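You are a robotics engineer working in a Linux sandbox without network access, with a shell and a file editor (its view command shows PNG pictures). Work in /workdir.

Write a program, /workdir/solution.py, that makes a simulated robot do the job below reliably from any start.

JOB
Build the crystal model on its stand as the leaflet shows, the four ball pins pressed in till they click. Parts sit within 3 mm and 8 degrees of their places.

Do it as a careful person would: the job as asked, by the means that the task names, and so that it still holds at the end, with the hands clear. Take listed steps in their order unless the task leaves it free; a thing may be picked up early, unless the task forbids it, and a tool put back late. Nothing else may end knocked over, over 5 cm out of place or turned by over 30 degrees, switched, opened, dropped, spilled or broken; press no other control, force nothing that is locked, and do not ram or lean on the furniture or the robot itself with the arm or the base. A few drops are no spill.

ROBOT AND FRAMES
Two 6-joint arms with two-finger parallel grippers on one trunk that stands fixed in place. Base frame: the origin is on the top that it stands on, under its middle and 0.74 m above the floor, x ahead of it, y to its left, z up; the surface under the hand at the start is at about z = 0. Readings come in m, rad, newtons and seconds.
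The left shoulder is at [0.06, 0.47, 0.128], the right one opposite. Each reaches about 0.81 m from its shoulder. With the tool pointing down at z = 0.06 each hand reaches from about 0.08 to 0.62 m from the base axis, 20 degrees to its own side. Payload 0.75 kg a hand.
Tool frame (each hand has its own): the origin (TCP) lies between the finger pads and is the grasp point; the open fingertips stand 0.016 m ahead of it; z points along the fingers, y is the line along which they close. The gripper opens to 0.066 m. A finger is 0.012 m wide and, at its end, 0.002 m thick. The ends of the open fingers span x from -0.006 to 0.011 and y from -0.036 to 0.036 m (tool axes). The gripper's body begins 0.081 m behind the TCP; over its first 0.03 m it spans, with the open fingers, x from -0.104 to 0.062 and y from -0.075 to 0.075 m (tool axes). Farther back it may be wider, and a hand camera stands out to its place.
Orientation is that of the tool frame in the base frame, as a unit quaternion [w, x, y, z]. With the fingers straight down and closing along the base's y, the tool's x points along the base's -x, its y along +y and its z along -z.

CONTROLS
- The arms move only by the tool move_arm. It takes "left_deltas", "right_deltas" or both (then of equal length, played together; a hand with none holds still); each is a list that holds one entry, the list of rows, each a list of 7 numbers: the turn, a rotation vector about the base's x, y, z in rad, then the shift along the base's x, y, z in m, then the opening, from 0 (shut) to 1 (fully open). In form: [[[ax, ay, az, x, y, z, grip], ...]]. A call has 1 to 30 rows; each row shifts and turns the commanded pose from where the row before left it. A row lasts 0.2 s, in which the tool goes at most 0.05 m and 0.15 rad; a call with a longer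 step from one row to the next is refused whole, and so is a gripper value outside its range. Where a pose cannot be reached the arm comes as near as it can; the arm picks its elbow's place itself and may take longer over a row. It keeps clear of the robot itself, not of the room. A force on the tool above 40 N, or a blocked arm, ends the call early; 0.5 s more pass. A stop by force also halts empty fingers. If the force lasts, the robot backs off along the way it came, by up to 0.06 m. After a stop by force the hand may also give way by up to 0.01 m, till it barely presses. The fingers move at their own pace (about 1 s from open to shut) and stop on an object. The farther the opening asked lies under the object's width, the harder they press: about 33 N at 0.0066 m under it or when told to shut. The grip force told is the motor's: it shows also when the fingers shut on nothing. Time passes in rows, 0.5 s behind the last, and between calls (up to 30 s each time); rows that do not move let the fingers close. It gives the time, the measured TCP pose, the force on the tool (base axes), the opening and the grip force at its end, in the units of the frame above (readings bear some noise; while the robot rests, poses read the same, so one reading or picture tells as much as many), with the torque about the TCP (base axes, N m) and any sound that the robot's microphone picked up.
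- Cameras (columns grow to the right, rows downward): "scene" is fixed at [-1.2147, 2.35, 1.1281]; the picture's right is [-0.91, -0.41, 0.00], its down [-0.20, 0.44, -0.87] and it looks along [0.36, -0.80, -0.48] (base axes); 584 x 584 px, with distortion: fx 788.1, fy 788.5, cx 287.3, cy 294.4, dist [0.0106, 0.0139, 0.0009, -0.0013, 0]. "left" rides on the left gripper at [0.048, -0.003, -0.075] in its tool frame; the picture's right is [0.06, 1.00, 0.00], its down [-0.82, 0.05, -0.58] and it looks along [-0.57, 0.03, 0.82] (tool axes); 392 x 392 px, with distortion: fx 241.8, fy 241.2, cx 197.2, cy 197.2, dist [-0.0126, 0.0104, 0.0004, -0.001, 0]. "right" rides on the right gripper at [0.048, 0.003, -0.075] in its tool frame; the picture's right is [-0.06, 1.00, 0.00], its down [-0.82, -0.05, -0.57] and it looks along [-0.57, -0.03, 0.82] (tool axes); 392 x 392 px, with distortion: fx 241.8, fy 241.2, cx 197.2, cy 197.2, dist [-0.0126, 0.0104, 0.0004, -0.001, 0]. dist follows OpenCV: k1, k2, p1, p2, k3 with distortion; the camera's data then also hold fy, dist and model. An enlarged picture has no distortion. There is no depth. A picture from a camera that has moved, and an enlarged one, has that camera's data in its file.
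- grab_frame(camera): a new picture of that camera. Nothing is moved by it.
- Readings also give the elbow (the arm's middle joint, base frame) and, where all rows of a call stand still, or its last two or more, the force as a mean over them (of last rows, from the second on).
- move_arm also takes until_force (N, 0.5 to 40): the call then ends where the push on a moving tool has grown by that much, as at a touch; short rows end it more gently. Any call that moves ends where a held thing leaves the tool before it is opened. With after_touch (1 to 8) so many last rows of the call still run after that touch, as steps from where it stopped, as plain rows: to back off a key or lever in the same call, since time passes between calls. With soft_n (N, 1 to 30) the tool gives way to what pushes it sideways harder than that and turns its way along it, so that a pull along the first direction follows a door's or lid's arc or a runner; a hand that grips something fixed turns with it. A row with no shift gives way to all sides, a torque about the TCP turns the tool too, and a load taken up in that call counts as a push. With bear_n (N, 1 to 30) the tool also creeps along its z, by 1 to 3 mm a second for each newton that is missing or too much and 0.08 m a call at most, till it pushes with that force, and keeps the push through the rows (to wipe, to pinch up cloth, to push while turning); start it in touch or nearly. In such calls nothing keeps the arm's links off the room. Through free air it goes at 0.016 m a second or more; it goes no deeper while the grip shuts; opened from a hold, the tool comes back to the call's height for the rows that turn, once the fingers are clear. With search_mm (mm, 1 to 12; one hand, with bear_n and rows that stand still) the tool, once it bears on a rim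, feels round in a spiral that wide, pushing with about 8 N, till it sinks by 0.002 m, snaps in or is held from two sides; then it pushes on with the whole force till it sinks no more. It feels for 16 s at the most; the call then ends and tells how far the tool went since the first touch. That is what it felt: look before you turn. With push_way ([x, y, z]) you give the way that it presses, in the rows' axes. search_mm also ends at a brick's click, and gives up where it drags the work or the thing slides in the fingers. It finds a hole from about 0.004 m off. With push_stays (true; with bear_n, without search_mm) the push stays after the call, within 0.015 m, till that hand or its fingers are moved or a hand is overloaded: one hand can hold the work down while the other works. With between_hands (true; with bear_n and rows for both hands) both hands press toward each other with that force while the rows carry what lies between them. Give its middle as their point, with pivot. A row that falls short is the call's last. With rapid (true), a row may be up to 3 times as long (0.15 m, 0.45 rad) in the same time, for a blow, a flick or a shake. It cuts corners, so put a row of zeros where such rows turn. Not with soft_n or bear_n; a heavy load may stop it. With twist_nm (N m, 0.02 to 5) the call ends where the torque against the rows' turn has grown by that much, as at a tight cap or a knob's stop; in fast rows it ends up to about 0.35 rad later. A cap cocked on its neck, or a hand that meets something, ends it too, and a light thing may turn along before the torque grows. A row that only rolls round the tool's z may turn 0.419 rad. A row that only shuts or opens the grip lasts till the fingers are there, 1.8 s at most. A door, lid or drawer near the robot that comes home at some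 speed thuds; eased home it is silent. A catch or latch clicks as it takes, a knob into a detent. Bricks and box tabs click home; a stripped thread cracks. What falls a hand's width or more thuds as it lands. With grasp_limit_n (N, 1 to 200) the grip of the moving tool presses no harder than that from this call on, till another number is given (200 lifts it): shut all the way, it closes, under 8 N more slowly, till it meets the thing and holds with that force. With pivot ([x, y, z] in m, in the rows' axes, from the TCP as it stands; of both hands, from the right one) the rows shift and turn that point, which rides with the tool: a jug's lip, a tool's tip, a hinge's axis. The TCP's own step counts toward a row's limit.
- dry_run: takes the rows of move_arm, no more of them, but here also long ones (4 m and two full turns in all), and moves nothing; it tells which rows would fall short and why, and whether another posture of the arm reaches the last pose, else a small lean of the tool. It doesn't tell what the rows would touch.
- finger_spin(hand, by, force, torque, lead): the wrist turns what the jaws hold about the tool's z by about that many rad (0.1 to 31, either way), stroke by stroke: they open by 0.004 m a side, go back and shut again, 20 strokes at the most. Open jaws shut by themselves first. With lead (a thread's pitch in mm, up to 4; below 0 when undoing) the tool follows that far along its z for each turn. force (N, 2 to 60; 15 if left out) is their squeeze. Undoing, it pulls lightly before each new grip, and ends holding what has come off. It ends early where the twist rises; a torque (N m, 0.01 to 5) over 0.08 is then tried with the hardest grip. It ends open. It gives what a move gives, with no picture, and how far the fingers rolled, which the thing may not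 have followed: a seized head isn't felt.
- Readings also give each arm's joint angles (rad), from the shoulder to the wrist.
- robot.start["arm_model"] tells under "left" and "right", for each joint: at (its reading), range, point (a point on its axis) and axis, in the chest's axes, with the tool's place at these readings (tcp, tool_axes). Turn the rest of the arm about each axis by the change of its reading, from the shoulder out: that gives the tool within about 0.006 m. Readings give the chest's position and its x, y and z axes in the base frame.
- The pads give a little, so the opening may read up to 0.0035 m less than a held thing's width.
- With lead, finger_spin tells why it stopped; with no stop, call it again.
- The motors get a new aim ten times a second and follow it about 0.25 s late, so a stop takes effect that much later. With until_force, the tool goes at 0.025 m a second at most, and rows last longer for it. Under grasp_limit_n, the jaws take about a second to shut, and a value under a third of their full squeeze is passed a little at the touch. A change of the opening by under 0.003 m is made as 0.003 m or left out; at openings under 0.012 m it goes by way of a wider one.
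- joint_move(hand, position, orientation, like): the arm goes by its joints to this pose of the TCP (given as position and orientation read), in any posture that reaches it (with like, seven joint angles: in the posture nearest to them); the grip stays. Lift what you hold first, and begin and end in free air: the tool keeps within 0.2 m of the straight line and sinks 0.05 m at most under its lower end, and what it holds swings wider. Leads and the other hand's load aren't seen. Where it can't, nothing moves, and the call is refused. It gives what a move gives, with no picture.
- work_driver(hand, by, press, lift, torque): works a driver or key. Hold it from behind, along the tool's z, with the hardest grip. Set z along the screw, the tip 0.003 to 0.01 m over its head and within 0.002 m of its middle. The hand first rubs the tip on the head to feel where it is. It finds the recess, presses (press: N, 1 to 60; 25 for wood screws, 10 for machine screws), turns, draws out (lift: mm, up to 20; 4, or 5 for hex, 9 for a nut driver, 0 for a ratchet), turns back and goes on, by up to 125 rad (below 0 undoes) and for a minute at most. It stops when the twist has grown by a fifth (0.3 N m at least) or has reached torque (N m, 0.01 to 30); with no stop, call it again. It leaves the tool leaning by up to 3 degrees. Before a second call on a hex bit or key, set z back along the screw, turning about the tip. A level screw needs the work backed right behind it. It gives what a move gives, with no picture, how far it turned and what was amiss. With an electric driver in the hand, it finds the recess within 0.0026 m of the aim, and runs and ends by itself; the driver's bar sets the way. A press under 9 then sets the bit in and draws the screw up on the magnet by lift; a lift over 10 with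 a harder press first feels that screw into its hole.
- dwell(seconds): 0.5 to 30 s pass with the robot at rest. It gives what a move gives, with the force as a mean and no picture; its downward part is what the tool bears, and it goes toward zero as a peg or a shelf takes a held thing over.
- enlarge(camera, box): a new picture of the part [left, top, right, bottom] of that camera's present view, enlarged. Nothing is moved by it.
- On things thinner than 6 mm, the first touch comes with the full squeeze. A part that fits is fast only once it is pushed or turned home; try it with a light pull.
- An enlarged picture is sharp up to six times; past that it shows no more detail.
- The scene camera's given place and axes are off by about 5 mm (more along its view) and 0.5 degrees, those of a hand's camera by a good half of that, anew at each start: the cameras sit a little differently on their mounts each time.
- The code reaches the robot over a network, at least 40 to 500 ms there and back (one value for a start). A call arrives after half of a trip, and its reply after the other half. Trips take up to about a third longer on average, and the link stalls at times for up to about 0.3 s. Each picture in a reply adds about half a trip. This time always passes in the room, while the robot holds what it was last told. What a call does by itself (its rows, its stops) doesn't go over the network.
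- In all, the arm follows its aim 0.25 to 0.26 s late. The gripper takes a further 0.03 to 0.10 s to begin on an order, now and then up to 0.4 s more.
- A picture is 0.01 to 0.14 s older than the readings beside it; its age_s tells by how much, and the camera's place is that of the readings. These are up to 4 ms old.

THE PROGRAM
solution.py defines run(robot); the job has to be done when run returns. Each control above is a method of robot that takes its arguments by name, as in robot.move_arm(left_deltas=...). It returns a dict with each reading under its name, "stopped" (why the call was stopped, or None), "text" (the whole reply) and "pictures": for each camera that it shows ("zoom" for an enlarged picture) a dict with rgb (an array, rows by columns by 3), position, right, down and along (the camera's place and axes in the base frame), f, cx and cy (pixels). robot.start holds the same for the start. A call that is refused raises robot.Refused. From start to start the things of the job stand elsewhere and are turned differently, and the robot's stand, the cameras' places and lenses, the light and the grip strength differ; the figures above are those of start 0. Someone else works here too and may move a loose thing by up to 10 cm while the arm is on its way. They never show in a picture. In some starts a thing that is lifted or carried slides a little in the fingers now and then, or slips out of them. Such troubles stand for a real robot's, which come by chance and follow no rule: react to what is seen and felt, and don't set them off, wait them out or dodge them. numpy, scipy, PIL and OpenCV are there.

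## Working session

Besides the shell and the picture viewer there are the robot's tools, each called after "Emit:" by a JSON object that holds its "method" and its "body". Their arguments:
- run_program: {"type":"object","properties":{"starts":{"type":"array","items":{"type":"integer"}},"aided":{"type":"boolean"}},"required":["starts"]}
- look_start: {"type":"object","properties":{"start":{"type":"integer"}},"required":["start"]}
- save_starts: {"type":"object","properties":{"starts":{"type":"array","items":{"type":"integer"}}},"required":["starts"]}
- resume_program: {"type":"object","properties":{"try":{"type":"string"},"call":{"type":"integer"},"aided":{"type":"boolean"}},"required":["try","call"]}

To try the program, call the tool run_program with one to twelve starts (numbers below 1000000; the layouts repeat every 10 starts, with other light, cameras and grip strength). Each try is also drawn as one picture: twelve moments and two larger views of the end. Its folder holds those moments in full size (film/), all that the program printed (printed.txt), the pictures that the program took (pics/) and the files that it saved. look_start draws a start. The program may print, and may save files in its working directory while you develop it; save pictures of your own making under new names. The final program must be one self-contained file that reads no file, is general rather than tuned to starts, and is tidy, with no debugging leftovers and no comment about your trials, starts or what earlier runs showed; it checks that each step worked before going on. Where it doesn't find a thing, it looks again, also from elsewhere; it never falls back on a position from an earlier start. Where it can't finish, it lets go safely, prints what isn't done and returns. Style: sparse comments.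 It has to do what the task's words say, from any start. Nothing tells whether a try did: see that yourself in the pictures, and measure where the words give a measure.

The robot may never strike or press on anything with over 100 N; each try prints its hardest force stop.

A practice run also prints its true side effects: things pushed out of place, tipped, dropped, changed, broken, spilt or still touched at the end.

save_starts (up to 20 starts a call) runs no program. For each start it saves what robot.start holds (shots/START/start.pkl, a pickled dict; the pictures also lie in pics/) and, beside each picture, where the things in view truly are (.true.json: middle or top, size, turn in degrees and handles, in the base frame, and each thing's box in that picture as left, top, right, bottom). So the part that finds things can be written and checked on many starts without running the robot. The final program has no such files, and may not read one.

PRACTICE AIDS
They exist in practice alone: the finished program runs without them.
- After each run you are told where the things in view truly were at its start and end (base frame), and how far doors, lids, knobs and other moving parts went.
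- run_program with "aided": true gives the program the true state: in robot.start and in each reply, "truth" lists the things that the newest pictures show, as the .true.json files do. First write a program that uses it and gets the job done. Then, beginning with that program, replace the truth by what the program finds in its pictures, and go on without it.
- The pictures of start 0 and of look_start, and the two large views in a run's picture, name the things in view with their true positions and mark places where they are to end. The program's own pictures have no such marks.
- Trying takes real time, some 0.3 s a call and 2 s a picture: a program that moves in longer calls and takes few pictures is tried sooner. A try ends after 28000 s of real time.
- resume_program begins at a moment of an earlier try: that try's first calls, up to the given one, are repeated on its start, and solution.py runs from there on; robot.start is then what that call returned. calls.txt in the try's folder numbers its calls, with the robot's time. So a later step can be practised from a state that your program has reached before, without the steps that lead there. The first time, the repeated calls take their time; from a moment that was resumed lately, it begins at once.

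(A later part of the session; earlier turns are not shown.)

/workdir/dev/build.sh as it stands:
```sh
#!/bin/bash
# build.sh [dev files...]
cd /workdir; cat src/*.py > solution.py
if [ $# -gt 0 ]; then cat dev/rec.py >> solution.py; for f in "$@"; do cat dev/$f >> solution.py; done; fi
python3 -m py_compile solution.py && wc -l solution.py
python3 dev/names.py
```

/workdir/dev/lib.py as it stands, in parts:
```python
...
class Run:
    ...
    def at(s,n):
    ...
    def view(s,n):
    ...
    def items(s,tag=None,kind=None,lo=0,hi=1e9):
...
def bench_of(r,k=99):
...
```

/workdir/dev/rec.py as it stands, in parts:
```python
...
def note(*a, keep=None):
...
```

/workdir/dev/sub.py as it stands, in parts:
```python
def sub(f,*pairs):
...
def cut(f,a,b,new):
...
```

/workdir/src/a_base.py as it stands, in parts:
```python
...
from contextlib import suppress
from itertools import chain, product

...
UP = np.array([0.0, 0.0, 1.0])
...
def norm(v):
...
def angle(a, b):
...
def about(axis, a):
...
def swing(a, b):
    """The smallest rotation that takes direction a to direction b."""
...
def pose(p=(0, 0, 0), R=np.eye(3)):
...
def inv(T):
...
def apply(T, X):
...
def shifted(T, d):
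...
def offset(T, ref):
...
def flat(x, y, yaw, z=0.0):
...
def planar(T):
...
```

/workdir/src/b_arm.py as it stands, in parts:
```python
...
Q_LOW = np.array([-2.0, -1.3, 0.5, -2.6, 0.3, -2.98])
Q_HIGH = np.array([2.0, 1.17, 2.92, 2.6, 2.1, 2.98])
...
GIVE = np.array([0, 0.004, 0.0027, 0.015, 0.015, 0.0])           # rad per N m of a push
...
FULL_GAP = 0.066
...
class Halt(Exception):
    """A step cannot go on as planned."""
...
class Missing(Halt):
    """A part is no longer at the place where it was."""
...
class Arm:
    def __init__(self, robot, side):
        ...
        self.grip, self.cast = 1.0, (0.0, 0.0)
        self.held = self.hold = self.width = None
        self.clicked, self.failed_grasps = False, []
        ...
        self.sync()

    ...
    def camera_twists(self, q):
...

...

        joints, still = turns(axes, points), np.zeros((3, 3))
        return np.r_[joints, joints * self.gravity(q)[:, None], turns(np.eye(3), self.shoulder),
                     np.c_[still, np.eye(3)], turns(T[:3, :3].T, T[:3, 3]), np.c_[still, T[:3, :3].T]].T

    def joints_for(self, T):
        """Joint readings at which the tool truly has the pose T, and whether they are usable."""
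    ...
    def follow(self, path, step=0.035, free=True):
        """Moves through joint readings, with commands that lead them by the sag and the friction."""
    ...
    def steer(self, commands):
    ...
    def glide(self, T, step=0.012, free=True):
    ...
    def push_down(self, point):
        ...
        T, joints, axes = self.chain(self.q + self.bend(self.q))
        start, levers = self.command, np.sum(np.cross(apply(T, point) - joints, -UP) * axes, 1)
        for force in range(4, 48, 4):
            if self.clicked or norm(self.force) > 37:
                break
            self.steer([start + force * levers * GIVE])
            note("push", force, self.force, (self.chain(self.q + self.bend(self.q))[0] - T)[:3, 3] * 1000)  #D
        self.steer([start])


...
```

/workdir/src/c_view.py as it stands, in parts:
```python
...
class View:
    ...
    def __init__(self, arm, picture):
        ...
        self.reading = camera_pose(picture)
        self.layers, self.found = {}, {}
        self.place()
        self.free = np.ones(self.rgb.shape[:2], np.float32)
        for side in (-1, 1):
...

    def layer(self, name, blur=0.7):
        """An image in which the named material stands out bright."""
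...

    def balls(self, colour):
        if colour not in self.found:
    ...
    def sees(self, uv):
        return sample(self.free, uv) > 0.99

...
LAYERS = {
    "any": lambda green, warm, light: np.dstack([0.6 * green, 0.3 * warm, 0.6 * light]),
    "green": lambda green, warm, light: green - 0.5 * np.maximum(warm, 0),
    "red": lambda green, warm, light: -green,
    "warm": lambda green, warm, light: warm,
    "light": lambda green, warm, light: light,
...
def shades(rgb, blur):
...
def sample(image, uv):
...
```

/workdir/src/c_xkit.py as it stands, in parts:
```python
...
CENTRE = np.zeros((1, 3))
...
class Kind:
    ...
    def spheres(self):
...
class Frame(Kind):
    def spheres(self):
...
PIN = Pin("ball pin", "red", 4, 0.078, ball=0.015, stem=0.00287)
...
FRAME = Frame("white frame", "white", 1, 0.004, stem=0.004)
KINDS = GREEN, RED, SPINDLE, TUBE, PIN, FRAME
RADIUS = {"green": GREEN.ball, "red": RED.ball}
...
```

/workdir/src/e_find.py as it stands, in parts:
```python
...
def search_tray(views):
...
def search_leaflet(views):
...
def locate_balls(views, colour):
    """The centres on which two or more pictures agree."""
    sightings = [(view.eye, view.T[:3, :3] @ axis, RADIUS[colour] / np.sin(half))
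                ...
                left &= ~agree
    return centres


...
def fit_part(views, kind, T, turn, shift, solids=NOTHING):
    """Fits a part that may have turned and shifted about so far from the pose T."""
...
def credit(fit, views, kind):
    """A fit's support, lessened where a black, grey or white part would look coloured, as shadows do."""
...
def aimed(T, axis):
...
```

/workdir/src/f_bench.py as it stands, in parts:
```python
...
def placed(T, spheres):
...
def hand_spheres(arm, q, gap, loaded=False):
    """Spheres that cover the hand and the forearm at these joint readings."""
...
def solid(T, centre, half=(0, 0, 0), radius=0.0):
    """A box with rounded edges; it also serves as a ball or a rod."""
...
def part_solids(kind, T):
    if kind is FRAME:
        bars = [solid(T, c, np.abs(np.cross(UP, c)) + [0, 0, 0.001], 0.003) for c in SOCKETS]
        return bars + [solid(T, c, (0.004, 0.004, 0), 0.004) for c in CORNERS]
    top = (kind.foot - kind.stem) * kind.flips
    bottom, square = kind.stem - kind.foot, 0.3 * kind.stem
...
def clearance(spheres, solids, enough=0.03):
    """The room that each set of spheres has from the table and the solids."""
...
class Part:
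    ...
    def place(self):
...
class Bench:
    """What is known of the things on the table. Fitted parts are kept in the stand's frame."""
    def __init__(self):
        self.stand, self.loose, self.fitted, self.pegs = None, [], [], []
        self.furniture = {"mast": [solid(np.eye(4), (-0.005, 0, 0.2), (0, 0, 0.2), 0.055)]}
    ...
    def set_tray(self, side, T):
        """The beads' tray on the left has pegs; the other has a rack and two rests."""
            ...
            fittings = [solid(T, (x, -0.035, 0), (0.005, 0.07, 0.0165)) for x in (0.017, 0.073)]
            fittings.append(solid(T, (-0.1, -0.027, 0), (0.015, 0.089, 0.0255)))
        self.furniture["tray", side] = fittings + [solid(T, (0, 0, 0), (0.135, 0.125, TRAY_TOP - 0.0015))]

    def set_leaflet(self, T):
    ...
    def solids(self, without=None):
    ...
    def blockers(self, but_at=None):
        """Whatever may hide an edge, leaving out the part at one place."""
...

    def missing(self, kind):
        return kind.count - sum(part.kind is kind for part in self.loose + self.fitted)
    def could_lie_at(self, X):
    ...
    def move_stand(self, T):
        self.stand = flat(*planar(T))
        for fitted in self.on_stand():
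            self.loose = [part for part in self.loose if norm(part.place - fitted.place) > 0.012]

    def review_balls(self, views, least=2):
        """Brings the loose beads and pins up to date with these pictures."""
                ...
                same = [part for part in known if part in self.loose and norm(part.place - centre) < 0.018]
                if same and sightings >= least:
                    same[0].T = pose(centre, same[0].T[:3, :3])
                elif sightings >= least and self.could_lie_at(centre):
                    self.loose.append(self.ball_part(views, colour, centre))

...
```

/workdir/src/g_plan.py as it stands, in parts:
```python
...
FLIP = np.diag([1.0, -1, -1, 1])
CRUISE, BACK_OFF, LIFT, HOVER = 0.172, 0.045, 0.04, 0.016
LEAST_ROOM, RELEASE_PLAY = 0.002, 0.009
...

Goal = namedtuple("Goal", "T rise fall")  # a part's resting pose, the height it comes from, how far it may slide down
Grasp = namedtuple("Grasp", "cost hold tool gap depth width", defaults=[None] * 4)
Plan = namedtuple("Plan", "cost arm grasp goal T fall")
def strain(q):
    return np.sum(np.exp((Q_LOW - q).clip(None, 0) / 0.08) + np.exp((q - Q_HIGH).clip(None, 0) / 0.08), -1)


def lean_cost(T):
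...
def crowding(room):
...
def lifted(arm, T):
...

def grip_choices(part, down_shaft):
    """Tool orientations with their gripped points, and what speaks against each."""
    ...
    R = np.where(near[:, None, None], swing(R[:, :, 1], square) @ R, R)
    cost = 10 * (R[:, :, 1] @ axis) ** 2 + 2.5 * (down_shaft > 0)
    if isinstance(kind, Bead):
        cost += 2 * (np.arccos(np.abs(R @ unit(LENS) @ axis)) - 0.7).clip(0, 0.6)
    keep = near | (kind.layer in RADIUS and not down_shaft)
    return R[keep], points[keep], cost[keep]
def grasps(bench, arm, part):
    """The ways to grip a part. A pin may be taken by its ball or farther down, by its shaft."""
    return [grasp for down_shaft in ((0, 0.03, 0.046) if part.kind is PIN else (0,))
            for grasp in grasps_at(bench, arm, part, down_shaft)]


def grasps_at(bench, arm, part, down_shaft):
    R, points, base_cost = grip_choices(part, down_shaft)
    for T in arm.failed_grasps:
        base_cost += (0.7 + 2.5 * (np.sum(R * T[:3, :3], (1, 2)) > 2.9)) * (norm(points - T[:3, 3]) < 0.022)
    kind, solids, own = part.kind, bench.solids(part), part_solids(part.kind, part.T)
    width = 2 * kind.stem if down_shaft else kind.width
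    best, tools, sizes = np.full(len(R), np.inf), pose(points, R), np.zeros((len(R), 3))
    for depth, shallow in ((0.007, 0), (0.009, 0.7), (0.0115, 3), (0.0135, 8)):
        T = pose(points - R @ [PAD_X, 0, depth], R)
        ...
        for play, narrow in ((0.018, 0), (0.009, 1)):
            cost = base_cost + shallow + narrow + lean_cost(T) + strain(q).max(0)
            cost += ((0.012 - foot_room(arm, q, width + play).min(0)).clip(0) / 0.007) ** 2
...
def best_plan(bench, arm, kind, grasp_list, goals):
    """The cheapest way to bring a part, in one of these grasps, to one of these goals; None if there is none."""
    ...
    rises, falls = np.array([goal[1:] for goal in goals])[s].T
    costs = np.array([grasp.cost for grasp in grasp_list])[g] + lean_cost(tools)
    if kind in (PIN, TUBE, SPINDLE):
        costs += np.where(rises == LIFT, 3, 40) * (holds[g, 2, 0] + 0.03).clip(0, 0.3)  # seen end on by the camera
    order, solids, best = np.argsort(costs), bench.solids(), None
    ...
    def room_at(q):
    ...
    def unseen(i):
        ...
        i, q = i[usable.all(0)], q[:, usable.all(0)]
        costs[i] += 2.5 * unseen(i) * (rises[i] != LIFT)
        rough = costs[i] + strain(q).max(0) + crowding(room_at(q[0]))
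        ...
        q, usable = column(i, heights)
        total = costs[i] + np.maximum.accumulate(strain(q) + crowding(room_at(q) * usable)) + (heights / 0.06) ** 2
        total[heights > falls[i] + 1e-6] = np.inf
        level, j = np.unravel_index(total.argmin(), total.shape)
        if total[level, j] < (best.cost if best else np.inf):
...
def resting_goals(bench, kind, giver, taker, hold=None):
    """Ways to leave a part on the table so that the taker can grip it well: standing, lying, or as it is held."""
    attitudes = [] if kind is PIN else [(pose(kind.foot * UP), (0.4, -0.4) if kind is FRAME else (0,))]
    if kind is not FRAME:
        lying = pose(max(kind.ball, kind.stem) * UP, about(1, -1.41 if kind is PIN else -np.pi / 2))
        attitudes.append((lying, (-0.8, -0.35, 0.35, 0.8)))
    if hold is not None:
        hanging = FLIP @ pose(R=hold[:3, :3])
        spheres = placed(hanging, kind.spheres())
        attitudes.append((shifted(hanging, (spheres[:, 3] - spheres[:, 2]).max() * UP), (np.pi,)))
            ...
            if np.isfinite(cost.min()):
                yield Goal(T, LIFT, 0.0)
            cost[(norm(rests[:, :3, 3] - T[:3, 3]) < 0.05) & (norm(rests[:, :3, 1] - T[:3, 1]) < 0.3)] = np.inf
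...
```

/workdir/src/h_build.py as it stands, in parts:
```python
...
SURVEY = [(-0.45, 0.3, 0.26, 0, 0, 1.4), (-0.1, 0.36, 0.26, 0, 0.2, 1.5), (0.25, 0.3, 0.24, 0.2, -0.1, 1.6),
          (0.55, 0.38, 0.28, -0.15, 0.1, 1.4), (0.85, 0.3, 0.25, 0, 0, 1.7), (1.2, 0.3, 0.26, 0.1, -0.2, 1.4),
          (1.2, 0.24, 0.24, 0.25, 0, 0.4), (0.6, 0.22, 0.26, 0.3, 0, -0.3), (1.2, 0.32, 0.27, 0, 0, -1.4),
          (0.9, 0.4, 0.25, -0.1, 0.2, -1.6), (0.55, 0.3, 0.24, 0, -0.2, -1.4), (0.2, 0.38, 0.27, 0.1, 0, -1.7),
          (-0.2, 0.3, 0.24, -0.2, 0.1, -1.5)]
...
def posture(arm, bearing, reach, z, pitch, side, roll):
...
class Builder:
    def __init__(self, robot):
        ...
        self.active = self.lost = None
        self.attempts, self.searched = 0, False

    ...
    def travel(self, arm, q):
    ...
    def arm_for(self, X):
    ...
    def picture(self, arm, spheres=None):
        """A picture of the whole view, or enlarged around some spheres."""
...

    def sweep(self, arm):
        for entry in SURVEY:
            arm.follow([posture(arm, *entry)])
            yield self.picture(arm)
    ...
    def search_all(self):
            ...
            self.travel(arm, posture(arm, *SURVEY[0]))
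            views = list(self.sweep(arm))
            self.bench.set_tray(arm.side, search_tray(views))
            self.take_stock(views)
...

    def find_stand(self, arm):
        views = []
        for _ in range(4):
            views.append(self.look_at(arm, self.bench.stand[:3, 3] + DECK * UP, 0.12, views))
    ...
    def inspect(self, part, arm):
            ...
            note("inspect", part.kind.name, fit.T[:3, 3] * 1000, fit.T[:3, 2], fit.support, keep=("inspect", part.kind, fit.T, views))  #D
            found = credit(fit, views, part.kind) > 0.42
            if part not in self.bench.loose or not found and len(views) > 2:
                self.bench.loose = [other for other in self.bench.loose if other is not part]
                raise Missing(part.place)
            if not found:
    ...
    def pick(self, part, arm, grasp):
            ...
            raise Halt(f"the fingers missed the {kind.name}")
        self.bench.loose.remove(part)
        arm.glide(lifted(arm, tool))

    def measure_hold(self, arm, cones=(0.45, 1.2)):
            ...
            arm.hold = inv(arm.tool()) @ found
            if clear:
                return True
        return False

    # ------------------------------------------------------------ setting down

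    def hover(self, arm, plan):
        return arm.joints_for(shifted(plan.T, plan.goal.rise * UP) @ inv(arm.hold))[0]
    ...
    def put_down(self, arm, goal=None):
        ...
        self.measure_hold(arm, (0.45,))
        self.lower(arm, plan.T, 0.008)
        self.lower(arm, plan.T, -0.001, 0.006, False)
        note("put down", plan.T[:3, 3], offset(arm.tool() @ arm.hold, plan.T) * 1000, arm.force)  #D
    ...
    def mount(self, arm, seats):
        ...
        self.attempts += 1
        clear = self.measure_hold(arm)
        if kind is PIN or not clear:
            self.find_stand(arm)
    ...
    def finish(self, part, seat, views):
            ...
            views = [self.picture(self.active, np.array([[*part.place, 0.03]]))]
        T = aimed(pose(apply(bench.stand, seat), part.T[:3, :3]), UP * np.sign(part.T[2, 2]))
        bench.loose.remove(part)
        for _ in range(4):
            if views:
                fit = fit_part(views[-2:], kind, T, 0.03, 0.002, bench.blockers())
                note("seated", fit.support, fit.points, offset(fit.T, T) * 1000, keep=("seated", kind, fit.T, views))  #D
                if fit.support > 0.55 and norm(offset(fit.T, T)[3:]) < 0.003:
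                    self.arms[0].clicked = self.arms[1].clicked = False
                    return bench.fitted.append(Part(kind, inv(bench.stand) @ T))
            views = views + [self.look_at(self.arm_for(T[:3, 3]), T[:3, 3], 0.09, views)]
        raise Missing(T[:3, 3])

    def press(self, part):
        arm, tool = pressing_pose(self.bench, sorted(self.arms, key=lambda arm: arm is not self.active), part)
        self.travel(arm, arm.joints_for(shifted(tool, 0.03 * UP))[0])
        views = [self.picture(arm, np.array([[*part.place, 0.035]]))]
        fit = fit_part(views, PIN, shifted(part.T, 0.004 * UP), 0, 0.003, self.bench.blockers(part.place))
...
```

```bash
cd /workdir/dev && head -22 ../src/a_base.py && cat sub.py && cat > e.py <<'E'
from sub import *
sub('a_base.py',("from itertools import","from functools import lru_cache\nfrom itertools import"))
sub('c_view.py',
("        self.layers, self.found = {}, {}\n        self.place()\n        self.free = np.ones(self.rgb.shape[:2], np.float32)",
 "        self.found = {}\n        self.place()\n        self.free = np.full(self.rgb.shape[:2], 255, np.uint8)"),
("sample(self.free, uv) > 0.99","sample(self.free, uv) > 252"))
cut('c_view.py','    def layer(self','    def balls(self','''    @lru_cache(48)
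    def layer(self, name, blur=0.7):
        """An image in which the named material stands out bright."""
        green, warm, light = shades(self.rgb, blur)
        return LAYERS[name](green - self.arm.cast[0], warm - self.arm.cast[1], light).astype(np.float32)

    @lru_cache(8)
    def edges(self, blur):
        """The direction of the edge at each pixel, faint or strong, as a vector of the doubled angle."""
        dy, dx = np.gradient(self.layer("any", blur), axis=(0, 1))
        power = np.sum(dx * dx + dy * dy, 2)
        scale = np.sqrt(power * (cv2.dilate(power, np.ones((3, 3))) + 4 * np.median(power))) + 1e-9
        return np.dstack([np.sum(dx * dx - dy * dy, 2), np.sum(2 * dx * dy, 2)]) / scale[..., None]

''')
sub('f_bench.py',
("self.stand, self.loose, self.fitted, self.pegs = None, [], [], []","self.stand = self.frame_rest = None\n        self.loose, self.fitted, self.pegs = [], [], []"),
("            fittings.append(solid(T, (-0.1, -0.027, 0), (0.015, 0.089, 0.0255)))\n","            fittings.append(solid(T, (-0.1, -0.027, 0), (0.015, 0.089, 0.0255)))\n            self.frame_rest = T @ pose([0.045, -0.035, 0.021])\n"),
('''        self.stand = flat(*planar(T))
''','''        T = flat(*planar(T))
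        for part in filter(self.threaded, self.loose):
            part.T = T @ inv(self.stand) @ part.T
        self.stand = T
'''),
("def review_balls(self, views, least=2):","def review_balls(self, views, sure=2):"),
('''                if same and sightings >= least:
                    same[0].T = pose(centre, same[0].T[:3, :3])
                elif sightings >= least and self.could_lie_at(centre):
''','''                wanted = sum(self.missing(kind) for kind in KINDS if kind.layer == colour) > 0
                if same and sightings >= sure:
                    same[0].T = pose(centre, same[0].T[:3, :3])
                elif (sightings >= sure or wanted) and self.could_lie_at(centre):
'''))
sub('e_find.py',("    return centres\n","    return sorted(centres, key=lambda entry: -entry[1])\n"),
('"""The centres on which two or more pictures agree."""','"""The centres on which two or more pictures agree, the surest first."""'))
sub('b_arm.py',
("self.held = self.hold = self.width = None","self.held = self.hold = self.width = self.first_gap = None"),
('''        start, levers = self.command, np.sum(np.cross(apply(T, point) - joints, -UP) * axes, 1)
''','''        wind = GIVE * np.sum(np.cross(apply(T, point) - joints, -UP) * axes, 1)
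        start, q, tool, aim = self.command, self.q, self.tool(), self.tool()
'''),
('''            self.steer([start + force * levers * GIVE])
''','''            aim = shifted(aim, (apply(tool, point) - apply(self.tool(), point)) * [0.7, 0.7, 0])
            self.steer([start + force * wind + self.joints_for(aim)[0] - q])
'''))
sub('g_plan.py',
('''    return np.sum(np.exp((Q_LOW - q).clip(None, 0) / 0.08) + np.exp((q - Q_HIGH).clip(None, 0) / 0.08), -1)
''','''    limits = np.exp((Q_LOW - q).clip(None, 0) / 0.08) + np.exp((q - Q_HIGH).clip(None, 0) / 0.08)
    return limits.sum(-1) + ((1.0 - q[..., 2]).clip(0) / 0.35) ** 2
'''),
("def grip_choices(part, down_shaft):","def grip_choices(part, aside):"),
('''[:, None]
    else:
        along = np.sign(R[:, :, 2] @ axis) * (kind.foot - 0.015) * isinstance(kind, Sleeve) + down_shaft''',
'''[:, None]
        points = points + aside * np.cross(axis, square) * np.sign(axis[2])
    else:
        along = np.sign(R[:, :, 2] @ axis) * (kind.foot - 0.015) * isinstance(kind, Sleeve) + aside'''),
("cost = 10 * (R[:, :, 1] @ axis) ** 2 + 2.5 * (down_shaft > 0)","cost = 10 * (R[:, :, 1] @ axis) ** 2"),
("(kind.layer in RADIUS and not down_shaft)","(kind.layer in RADIUS and not aside)"),
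('''    """The ways to grip a part. A pin may be taken by its ball or farther down, by its shaft."""
    return [grasp for down_shaft in ((0, 0.03, 0.046) if part.kind is PIN else (0,))
            for grasp in grasps_at(bench, arm, part, down_shaft)]


def grasps_at(bench, arm, part, down_shaft):
    R, points, base_cost = grip_choices(part, down_shaft)
''','''    return [grasp for spot in GRIP_SPOTS.get(part.kind, [(0, 0)]) for grasp in grasps_at(bench, arm, part, *spot)]


def grasps_at(bench, arm, part, aside, dislike):
    R, points, base_cost = grip_choices(part, aside)
'''),
("width = 2 * kind.stem if down_shaft else kind.width","width = 2 * kind.stem if aside else kind.width"),
("for depth, shallow in ((0.007, 0), (0.009, 0.7), (0.0115, 3), (0.0135, 8)):","for depth, shallow in FRAME_DEPTHS if kind is FRAME else DEPTHS:"),
("cost = base_cost + shallow + narrow +","cost = base_cost + dislike + shallow + narrow +"),
('''
Goal = namedtuple''','''# Where a part may be gripped, with a cost for each choice: how far from its middle, and how near the fingertips.
GRIP_SPOTS = {PIN: [(0, 0), (0.03, 2.5), (0.046, 2.5)], FRAME: [(0.011, 0), (0, 1.5)]}
DEPTHS = [(0.007, 0), (0.009, 0.7), (0.0115, 3), (0.0135, 8)]
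FRAME_DEPTHS = [(0.0055, -2.5), (0.0065, -1.2), *DEPTHS[1:]]

Goal = namedtuple'''),
('''    costs = np.array([grasp.cost for grasp in grasp_list])[g] + lean_cost(tools)
''','''    costs, interim = np.array([grasp.cost for grasp in grasp_list])[g] + lean_cost(tools), goals[0].rise == LIFT
'''),
("np.where(rises == LIFT, 3, 40)","(3 if interim else 40)"),
("costs[i] += 2.5 * unseen(i) * (rises[i] != LIFT)","costs[i] += 0 if interim else 2.5 * unseen(i)"),
('''        total = costs[i] + np.maximum.accumulate(strain(q) + crowding(room_at(q) * usable)) + (heights / 0.06) ** 2
''','''        total = costs[i] + np.maximum.accumulate(strain(q) + crowding(room_at(q) * usable))
        total += heights / 0.001 if interim else (heights / 0.06) ** 2
'''),
('''    if kind is not FRAME:
        lying =''','''    if kind is FRAME:
        yield Goal(bench.frame_rest, LIFT, 0.013)
    else:
        lying ='''),
('''        hanging = FLIP @ pose(R=hold[:3, :3])
''','''        hanging = FLIP @ pose(R=about(0, 0.6 * (kind is FRAME and abs(hold[2, 2]) < 0.5)) @ hold[:3, :3])
'''),
("yield Goal(T, LIFT, 0.0)","yield Goal(T, LIFT, 0.013)"))
sub('h_build.py',
("        self.attempts, self.searched = 0, False","        self.attempts, self.searched, self.rng = 0, False, np.random.default_rng(0)"),
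('''    def sweep(self, arm):
        for entry in SURVEY:
            arm.follow([posture(arm, *entry)])''','''    def sweep(self, arm, variety=0.0):
        for *entry, roll in SURVEY:
            arm.follow([posture(arm, *entry, roll + self.rng.uniform(-variety, variety))])'''),
("            views = list(self.sweep(arm))\n            self.bench.set_tray","            views = list(self.sweep(arm, 0.7))\n            self.bench.set_tray"),
('''    def find_stand(self, arm):
        views = []
''','''    def find_stand(self, arm, earlier=()):
        views = list(earlier)
'''),
('''            found = credit(fit, views, part.kind) > 0.42
''','''            alone = [credit(fit_part([view], part.kind, fit.T, 0.02, 0.001, blockers), [view], part.kind) for view in views]
            found = credit(fit, views, part.kind) > 0.42 or min(alone) > 0.65
'''),
('''        self.bench.loose.remove(part)
        arm.glide(lifted(arm, tool))''','''        arm.first_gap = arm.gap
        self.bench.loose.remove(part)
        arm.glide(lifted(arm, tool))'''),
('''            if clear:
                return True
        return False
''','''            if clear:
                return True
        if kind is FRAME and arm.gap < arm.first_gap - 0.0008:  # its bar has rolled over: the frame hangs down
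            tips = pose([arm.hold[0, 3], 0, 0.012])
            arm.hold = tips @ pose(R=swing(apply(inv(tips), arm.hold[:3, 3]), UP)) @ inv(tips) @ arm.hold
        return False
'''),
("        self.lower(arm, plan.T, 0.008)\n        self.lower(arm, plan.T, -0.001, 0.006, False)","        self.lower(arm, plan.T, plan.fall + 0.008)\n        self.lower(arm, plan.T, plan.fall - 0.001, 0.006, False)"),
('''        self.measure_hold(arm)
        if angle(''','''        if not self.measure_hold(arm) and self.attempts % 2:
            raise Halt(f"the {kind.name} cannot be made out in the fingers")
        if angle('''),
('''        T = aimed(pose(apply(bench.stand, seat), part.T[:3, :3]), UP * np.sign(part.T[2, 2]))
        bench.loose.remove(part)
        for _ in range(4):
            if views:
                fit = fit_part(views[-2:], kind, T, 0.03, 0.002, bench.blockers())
                note("seated", fit.support, fit.points, offset(fit.T, T) * 1000, keep=("seated", kind, fit.T, views))  #D
                if fit.support > 0.55 and norm(offset(fit.T, T)[3:]) < 0.003:
                    self.arms[0].clicked = self.arms[1].clicked = False
                    return bench.fitted.append(Part(kind, inv(bench.stand) @ T))
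            views = views + [self.look_at(self.arm_for(T[:3, 3]), T[:3, 3], 0.09, views)]
        raise Missing(T[:3, 3])
''','''        seated = aimed(pose(seat, (inv(bench.stand) @ part.T)[:3, :3]), UP * np.sign(part.T[2, 2]))
        for look in range(4):
            if look or not views:
                self.find_stand(self.arm_for(part.place), views)
                views.append(self.picture(self.active, placed(bench.stand @ seated, kind.spheres() + [0, 0, 0, 0.015])))
            T = bench.stand @ seated
            fit = fit_part(views[-1:], kind, T, 0.03, 0.002, bench.blockers(part.place))
            note("seated", fit.support, fit.points, offset(fit.T, T) * 1000, keep=("seated", kind, fit.T, views))  #D
            if fit.support > 0.55 and norm(offset(fit.T, T)[3:] * [0.7, 0.7, 1]) < 0.003:
                self.arms[0].clicked = self.arms[1].clicked = False
                bench.forget(part)
                return bench.fitted.append(Part(kind, seated))
        bench.forget(part)
        raise Missing(part.place)
'''),
("                self.bench.loose = [other for other in self.bench.loose if other is not part]\n","                self.bench.forget(part)\n"),
('''        self.travel(arm, arm.joints_for(shifted(tool, 0.03 * UP))[0])
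''','''        arm.grip = (PIN.width + RELEASE_PLAY) / FULL_GAP
        self.travel(arm, arm.joints_for(shifted(tool, 0.03 * UP))[0])
'''))
sub('f_bench.py',('''    def missing(self, kind):''','''    def forget(self, part):
        self.loose = [other for other in self.loose if other is not part]

    def missing(self, kind):'''))
E
python3 e.py && cd .. && dev/build.sh x_none.py && cat dev/t_plan.py && grep -n "def swing" -A10 src/a_base.py
```

```text
"""Builds the perovskite cell on its stand, in the leaflet's order.

Both hand cameras first survey the table; those pictures also calibrate the arms. Each part is then measured
where it lies, gripped so that the same hold suits the stand, measured again in the hand, fitted and checked.
Lengths are in m, poses are 4 x 4 matrices in the base frame, and a part's own z is its bore or shaft.
"""
from collections import namedtuple
from contextlib import suppress
from itertools import chain, product

import cv2
import numpy as np
from scipy import ndimage
from scipy.spatial.transform import Rotation

UP = np.array([0.0, 0.0, 1.0])
NOTHING = np.zeros((0, 4))


# ---------------------------------------------------------------- geometry

def norm(v):
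def sub(f,*pairs):
    s=open('/workdir/src/'+f).read()
    for a,b in pairs:
        assert a in s,(f,a); s=s.replace(a,b)
    open('/workdir/src/'+f,'w').write(s)
def cut(f,a,b,new):
    s=open('/workdir/src/'+f).read(); i=s.index(a); j=s.index(b,i+1) if b else len(s)
    open('/workdir/src/'+f,'w').write(s[:i]+new+s[j:])
2137 solution.py
unused: ['run']
attrs? ['sum']
from lib import *
def test(run,k,X,ax,kind=PIN):
    r=Run(run); r.at(300); b=bench_of(r,k); p=Part(kind,pointing(np.array(X)/1000,unit(ax)))
    b.loose=[o for o in b.loose if norm(o.place-p.place)>0.02]+[p]
    B=Builder.__new__(Builder); B.bench=b; B.arms=list(r.arms.values()); B.reachable_plan=lambda arm,kind,o,g: best_plan(b,arm,kind,o,g)
    t=time.time(); seats=B.open_seats(SOCKETS,0.09) if kind is PIN else B.open_seats(CORNERS,0.04)
    try: pl=B.plan_for(p,B.goals(kind,seats))
    except Halt as h: print(run,X,h); return
    g=pl.grasp; a=pl.arm; path=a.joints_for(np.array([backed(g.tool,BACK_OFF),g.tool,lifted(a,g.tool)]))[0]
    print(run,X,a.side,'cost %.1f grasp %.1f lean %.0f'%(pl.cost,g.cost,np.degrees(angle(g.tool[:3,2],-UP))),g.hold[:3,2],g.hold[:3,3]*1000,round(g.gap,3),g.depth,pl.T[:3,3],foot_room(a,path,g.gap)*1000,'%.1fs'%(time.time()-t))
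    a.grip=g.gap/0.066; a.gap=g.gap
    try: print('   route',len(route(b,a,path[0])))
    except Halt as h: print(h)
if __name__=='__main__':
    test('015_start65',7,[226.73,-358.25,24.88],[0.06,-0.99,0.14])
    test('015_start65',6,[108.72,-156.42,15.11],[-0.81,0.58,0.03])
    test('015_start65',9,[108.72,-156.42,15.11],[-0.81,0.58,0.03])
    test('015_start61',9,[156.8,-280.74,14.97],[0.47,-0.87,0.14])
    test('015_start66',7,[43,-107,15.4],[-0.65,-0.75,0.14])
    test('015_start66',7,[-17.5,-172,15],[-0.59,0.8,0.14])
56:def swing(a, b):
57-    """The smallest rotation that takes direction a to direction b."""
58-    return rot(unit(np.cross(a, b) + [1e-10, 0, 0]) * angle(a, b)[..., None])
59-
60-
61-def pose(p=(0, 0, 0), R=np.eye(3)):
62-    p = np.asarray(p, float)
63-    T = np.zeros(np.broadcast_shapes(p.shape[:-1], R.shape[:-2]) + (4, 4))
64-    T[..., :3, :3], T[..., :3, 3], T[..., 3, 3] = R, p, 1
65-    return T
66-
```

```bash
cd /workdir && grep -n "def bench_of" -A8 dev/lib.py; cat > dev/t.py <<'E'
from lib import *
import resource
for s in (74,75,76):
    r=Run(f'017_start{s}'); r.at(300); b=bench_of(r,15)
    n,t,k,T,vs=next(r.items(['inspect'],'frame')); p=Part(FRAME,T); b.loose=[o for o in b.loose if o.kind is not FRAME]+[p]; b.frame_rest=T
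    B=Builder.__new__(Builder); B.bench=b; B.arms=list(r.arms.values()); B.reachable_plan=lambda arm,kind,o,g: best_plan(b,arm,kind,o,g)
    t=time.time(); pl=B.plan_for(p,B.goals(FRAME,B.open_seats(CENTRE,0.12))); g=pl.grasp
    print(s,pl.arm.side,pl.cost,g.cost,g.hold[:3,2],g.hold[:3,3]*1000,g.gap,time.time()-t, pl.arm.joints_for(shifted(pl.T,0.05*UP)@inv(g.hold))[0])
    a=pl.arm; a.held,a.hold=FRAME,g.hold; b.loose.remove(p)
    for hang in (0,1):
        if hang:
            tips = pose([a.hold[0, 3], 0, 0.012]); a.hold = tips @ pose(R=swing(apply(inv(tips), a.hold[:3, 3]), UP)) @ inv(tips) @ a.hold
        ps=[B.plan_held(a,[gl]) for gl in resting_goals(b,FRAME,a,a,a.hold)]
        print([p and (round(p.cost,1),round(p.fall,3),p.T[2,3].round(3)) for p in ps[::2]])
r=Run('017_start76')
V={'left':[],'right':[]}
for n in [i for i,l in enumerate(r.log[:76]) if l[0]=='enlarge']:
    v=r.view(n); V[v.arm.side].append(v)
b=Builder.__new__(Builder); b.bench=Bench(); b.bench.stand=r.state['stand']; t=time.time()
for s in V: b.bench.set_tray(s,search_tray(V[s]))
b.bench.set_leaflet(search_leaflet(V['left']+V['right']).T)
for s in V: b.take_stock(V[s]); print({k.name:b.bench.missing(k) for k in KINDS})
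print(resource.getrusage(resource.RUSAGE_SELF).ru_maxrss//1024,'MB',time.time()-t)
E
cd dev && python3 t.py 2>&1 | sed 's/np.float64//g'
```

```text
71:def bench_of(r,k=99):
72-    b=Bench(); b.furniture={'all':r.state['fixtures']}; b.pegs=r.state.get('pegs',[]); b.stand=r.state['stand']
73-    b.fitted=[Part(KIND[n],T) for n,T in r.state['fitted'][:k]]; b.loose=[Part(KIND[n],T) for n,T in r.state['loose']]
74-    return b
75-def notes(r,pat): return [l.rstrip() for l in open(r.dir+'/notes.txt') if pat in l]
76-def fitted_at(r,n):
77-    k=0
78-    for l in notes(r,'===='):
79-        if int(l.split()[0])<n: last=l
74 right 1.7717994816377354 0.8819434788274259 [-0.33  0.   -0.95] [-7.4  50.    9.08] 0.026 0.3786888122558594 [ 1.03  0.57  0.94 -0.11  1.33  0.42]
[((4.6), (0.003), (0.022)), ((13.7), (0.012), (0.004)), ((13.7), (0.012), (0.004)), ((13.7), (0.012), (0.004)), ((13.7), (0.012), (0.004)), ((0.0), (0.0), (0.024)), ((0.0), (0.0), (0.024)), ((0.0), (0.0), (0.024)), ((0.0), (0.0), (0.024))]
[None, None, None, None, None, None, None, None, None]
75 right 1.0220055019470997 -0.4606696871364253 [-0.  0. -1.] [-8.  50.   5.5] 0.026 0.361771821975708 [1.12 0.68 0.72 0.02 1.7  1.58]
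[((3.9), (0.003), (0.022)), ((12.8), (0.012), (0.004)), ((12.8), (0.012), (0.004)), ((12.8), (0.012), (0.004)), ((12.8), (0.012), (0.004)), ((8.6), (0.006), (0.008)), ((8.6), (0.006), (0.008)), ((8.6), (0.006), (0.008)), ((8.6), (0.006), (0.008))]
[None, None, None, None, None, None, None, None, None]
76 right 0.8596826713197302 -0.5682821188060956 [ 0.  0. -1.] [-8.   50.    5.47] 0.026 0.33811068534851074 [ 1.08  0.34  1.28 -0.01  1.48 -1.13]
[((3.9), (0.0), (0.022)), ((12.8), (0.012), (0.004)), ((12.8), (0.012), (0.004)), ((12.8), (0.012), (0.004)), ((12.8), (0.012), (0.004)), ((8.3), (0.006), (0.008)), ((8.3), (0.006), (0.008)), ((8.5), (0.006), (0.008)), ((8.3), (0.006), (0.008))]
[None, None, None, None, None, ((1.4), (0.0), (0.045)), None, None, None]
{'green bead': 0, 'red bead': 0, 'grey spindle': 0, 'black tube': 4, 'ball pin': 4, 'white frame': 1}
{'green bead': 0, 'red bead': 0, 'grey spindle': 0, 'black tube': 0, 'ball pin': 0, 'white frame': 0}
271 MB 21.629669189453125
```

```bash
cd /workdir && cat > dev/t.py <<'E'
from lib import *
r=Run(f'017_start75'); r.at(300); b=bench_of(r,15)
n,t,k,T,vs=next(r.items(['inspect'],'frame')); b.frame_rest=T
a=r.arms['right']; a.held=FRAME; a.hold=pose([-0.008,0.05,0.0055],np.diag([1.,-1,-1]))
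tips = pose([a.hold[0, 3], 0, 0.012]); a.hold = tips @ pose(R=swing(apply(inv(tips), a.hold[:3, 3]), UP)) @ inv(tips) @ a.hold
print(a.hold)
for gl in list(resting_goals(b,FRAME,a,a,a.hold))[9:13]:
    tool=gl.T@inv(a.hold); q,u=a.joints_for(tool); print(tool[:3,3],tool[:3,2],q,u,clearance(hand_spheres(a,q,0.017),b.solids()))
E
cd dev && python3 t.py 2>&1 | sed 's/np.float64//g'
```

```text
[[ 1.    0.    0.   -0.01]
 [ 0.    0.13  0.99  0.  ]
 [ 0.   -0.99  0.13  0.06]
 [ 0.    0.    0.    1.  ]]
[ 0.05 -0.16  0.1 ] [ 0.56 -0.04 -0.83] [ 1.93  0.11  2.02 -0.54  1.29  0.61] True -0.015371997478986477
[ 0.02 -0.2   0.1 ] [ 0.56  0.01 -0.83] [ 2.09 -0.01  2.18 -0.52  1.29  0.68] False 0.03
[ 0.11 -0.05  0.1 ] [ 0.55 -0.11 -0.83] [ 1.71  0.41  1.56 -0.56  1.38  0.44] True -0.0709748023611381
[ 0.06 -0.09  0.1 ] [ 0.56 -0.06 -0.83] [ 1.84  0.27  1.79 -0.55  1.32  0.52] True -0.06335616107928128
```

```bash
cd /workdir/dev && cat > e.py <<'E'
from sub import *
sub('g_plan.py',
('''    if hold is not None:
        hanging = FLIP @ pose(R=about(0, 0.6 * (kind is FRAME and abs(hold[2, 2]) < 0.5)) @ hold[:3, :3])
''','''    for lean in () if hold is None else (0.6, -0.6) if kind is FRAME and abs(hold[2, 2]) < 0.5 else (0,):
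        hanging = FLIP @ pose(R=about(0, lean) @ hold[:3, :3])
'''),
("FRAME_DEPTHS = [(0.0055, -2.5), (0.0065, -1.2), *DEPTHS[1:]]","FRAME_DEPTHS = [(0.0055, -2.5), (0.0065, -1.2), (0.0075, 0), (0.009, 1.5), *DEPTHS[2:]]"))
E
python3 e.py && cd .. && dev/build.sh x_none.py
```

```text
2137 solution.py
unused: ['run']
attrs? ['sum']
```

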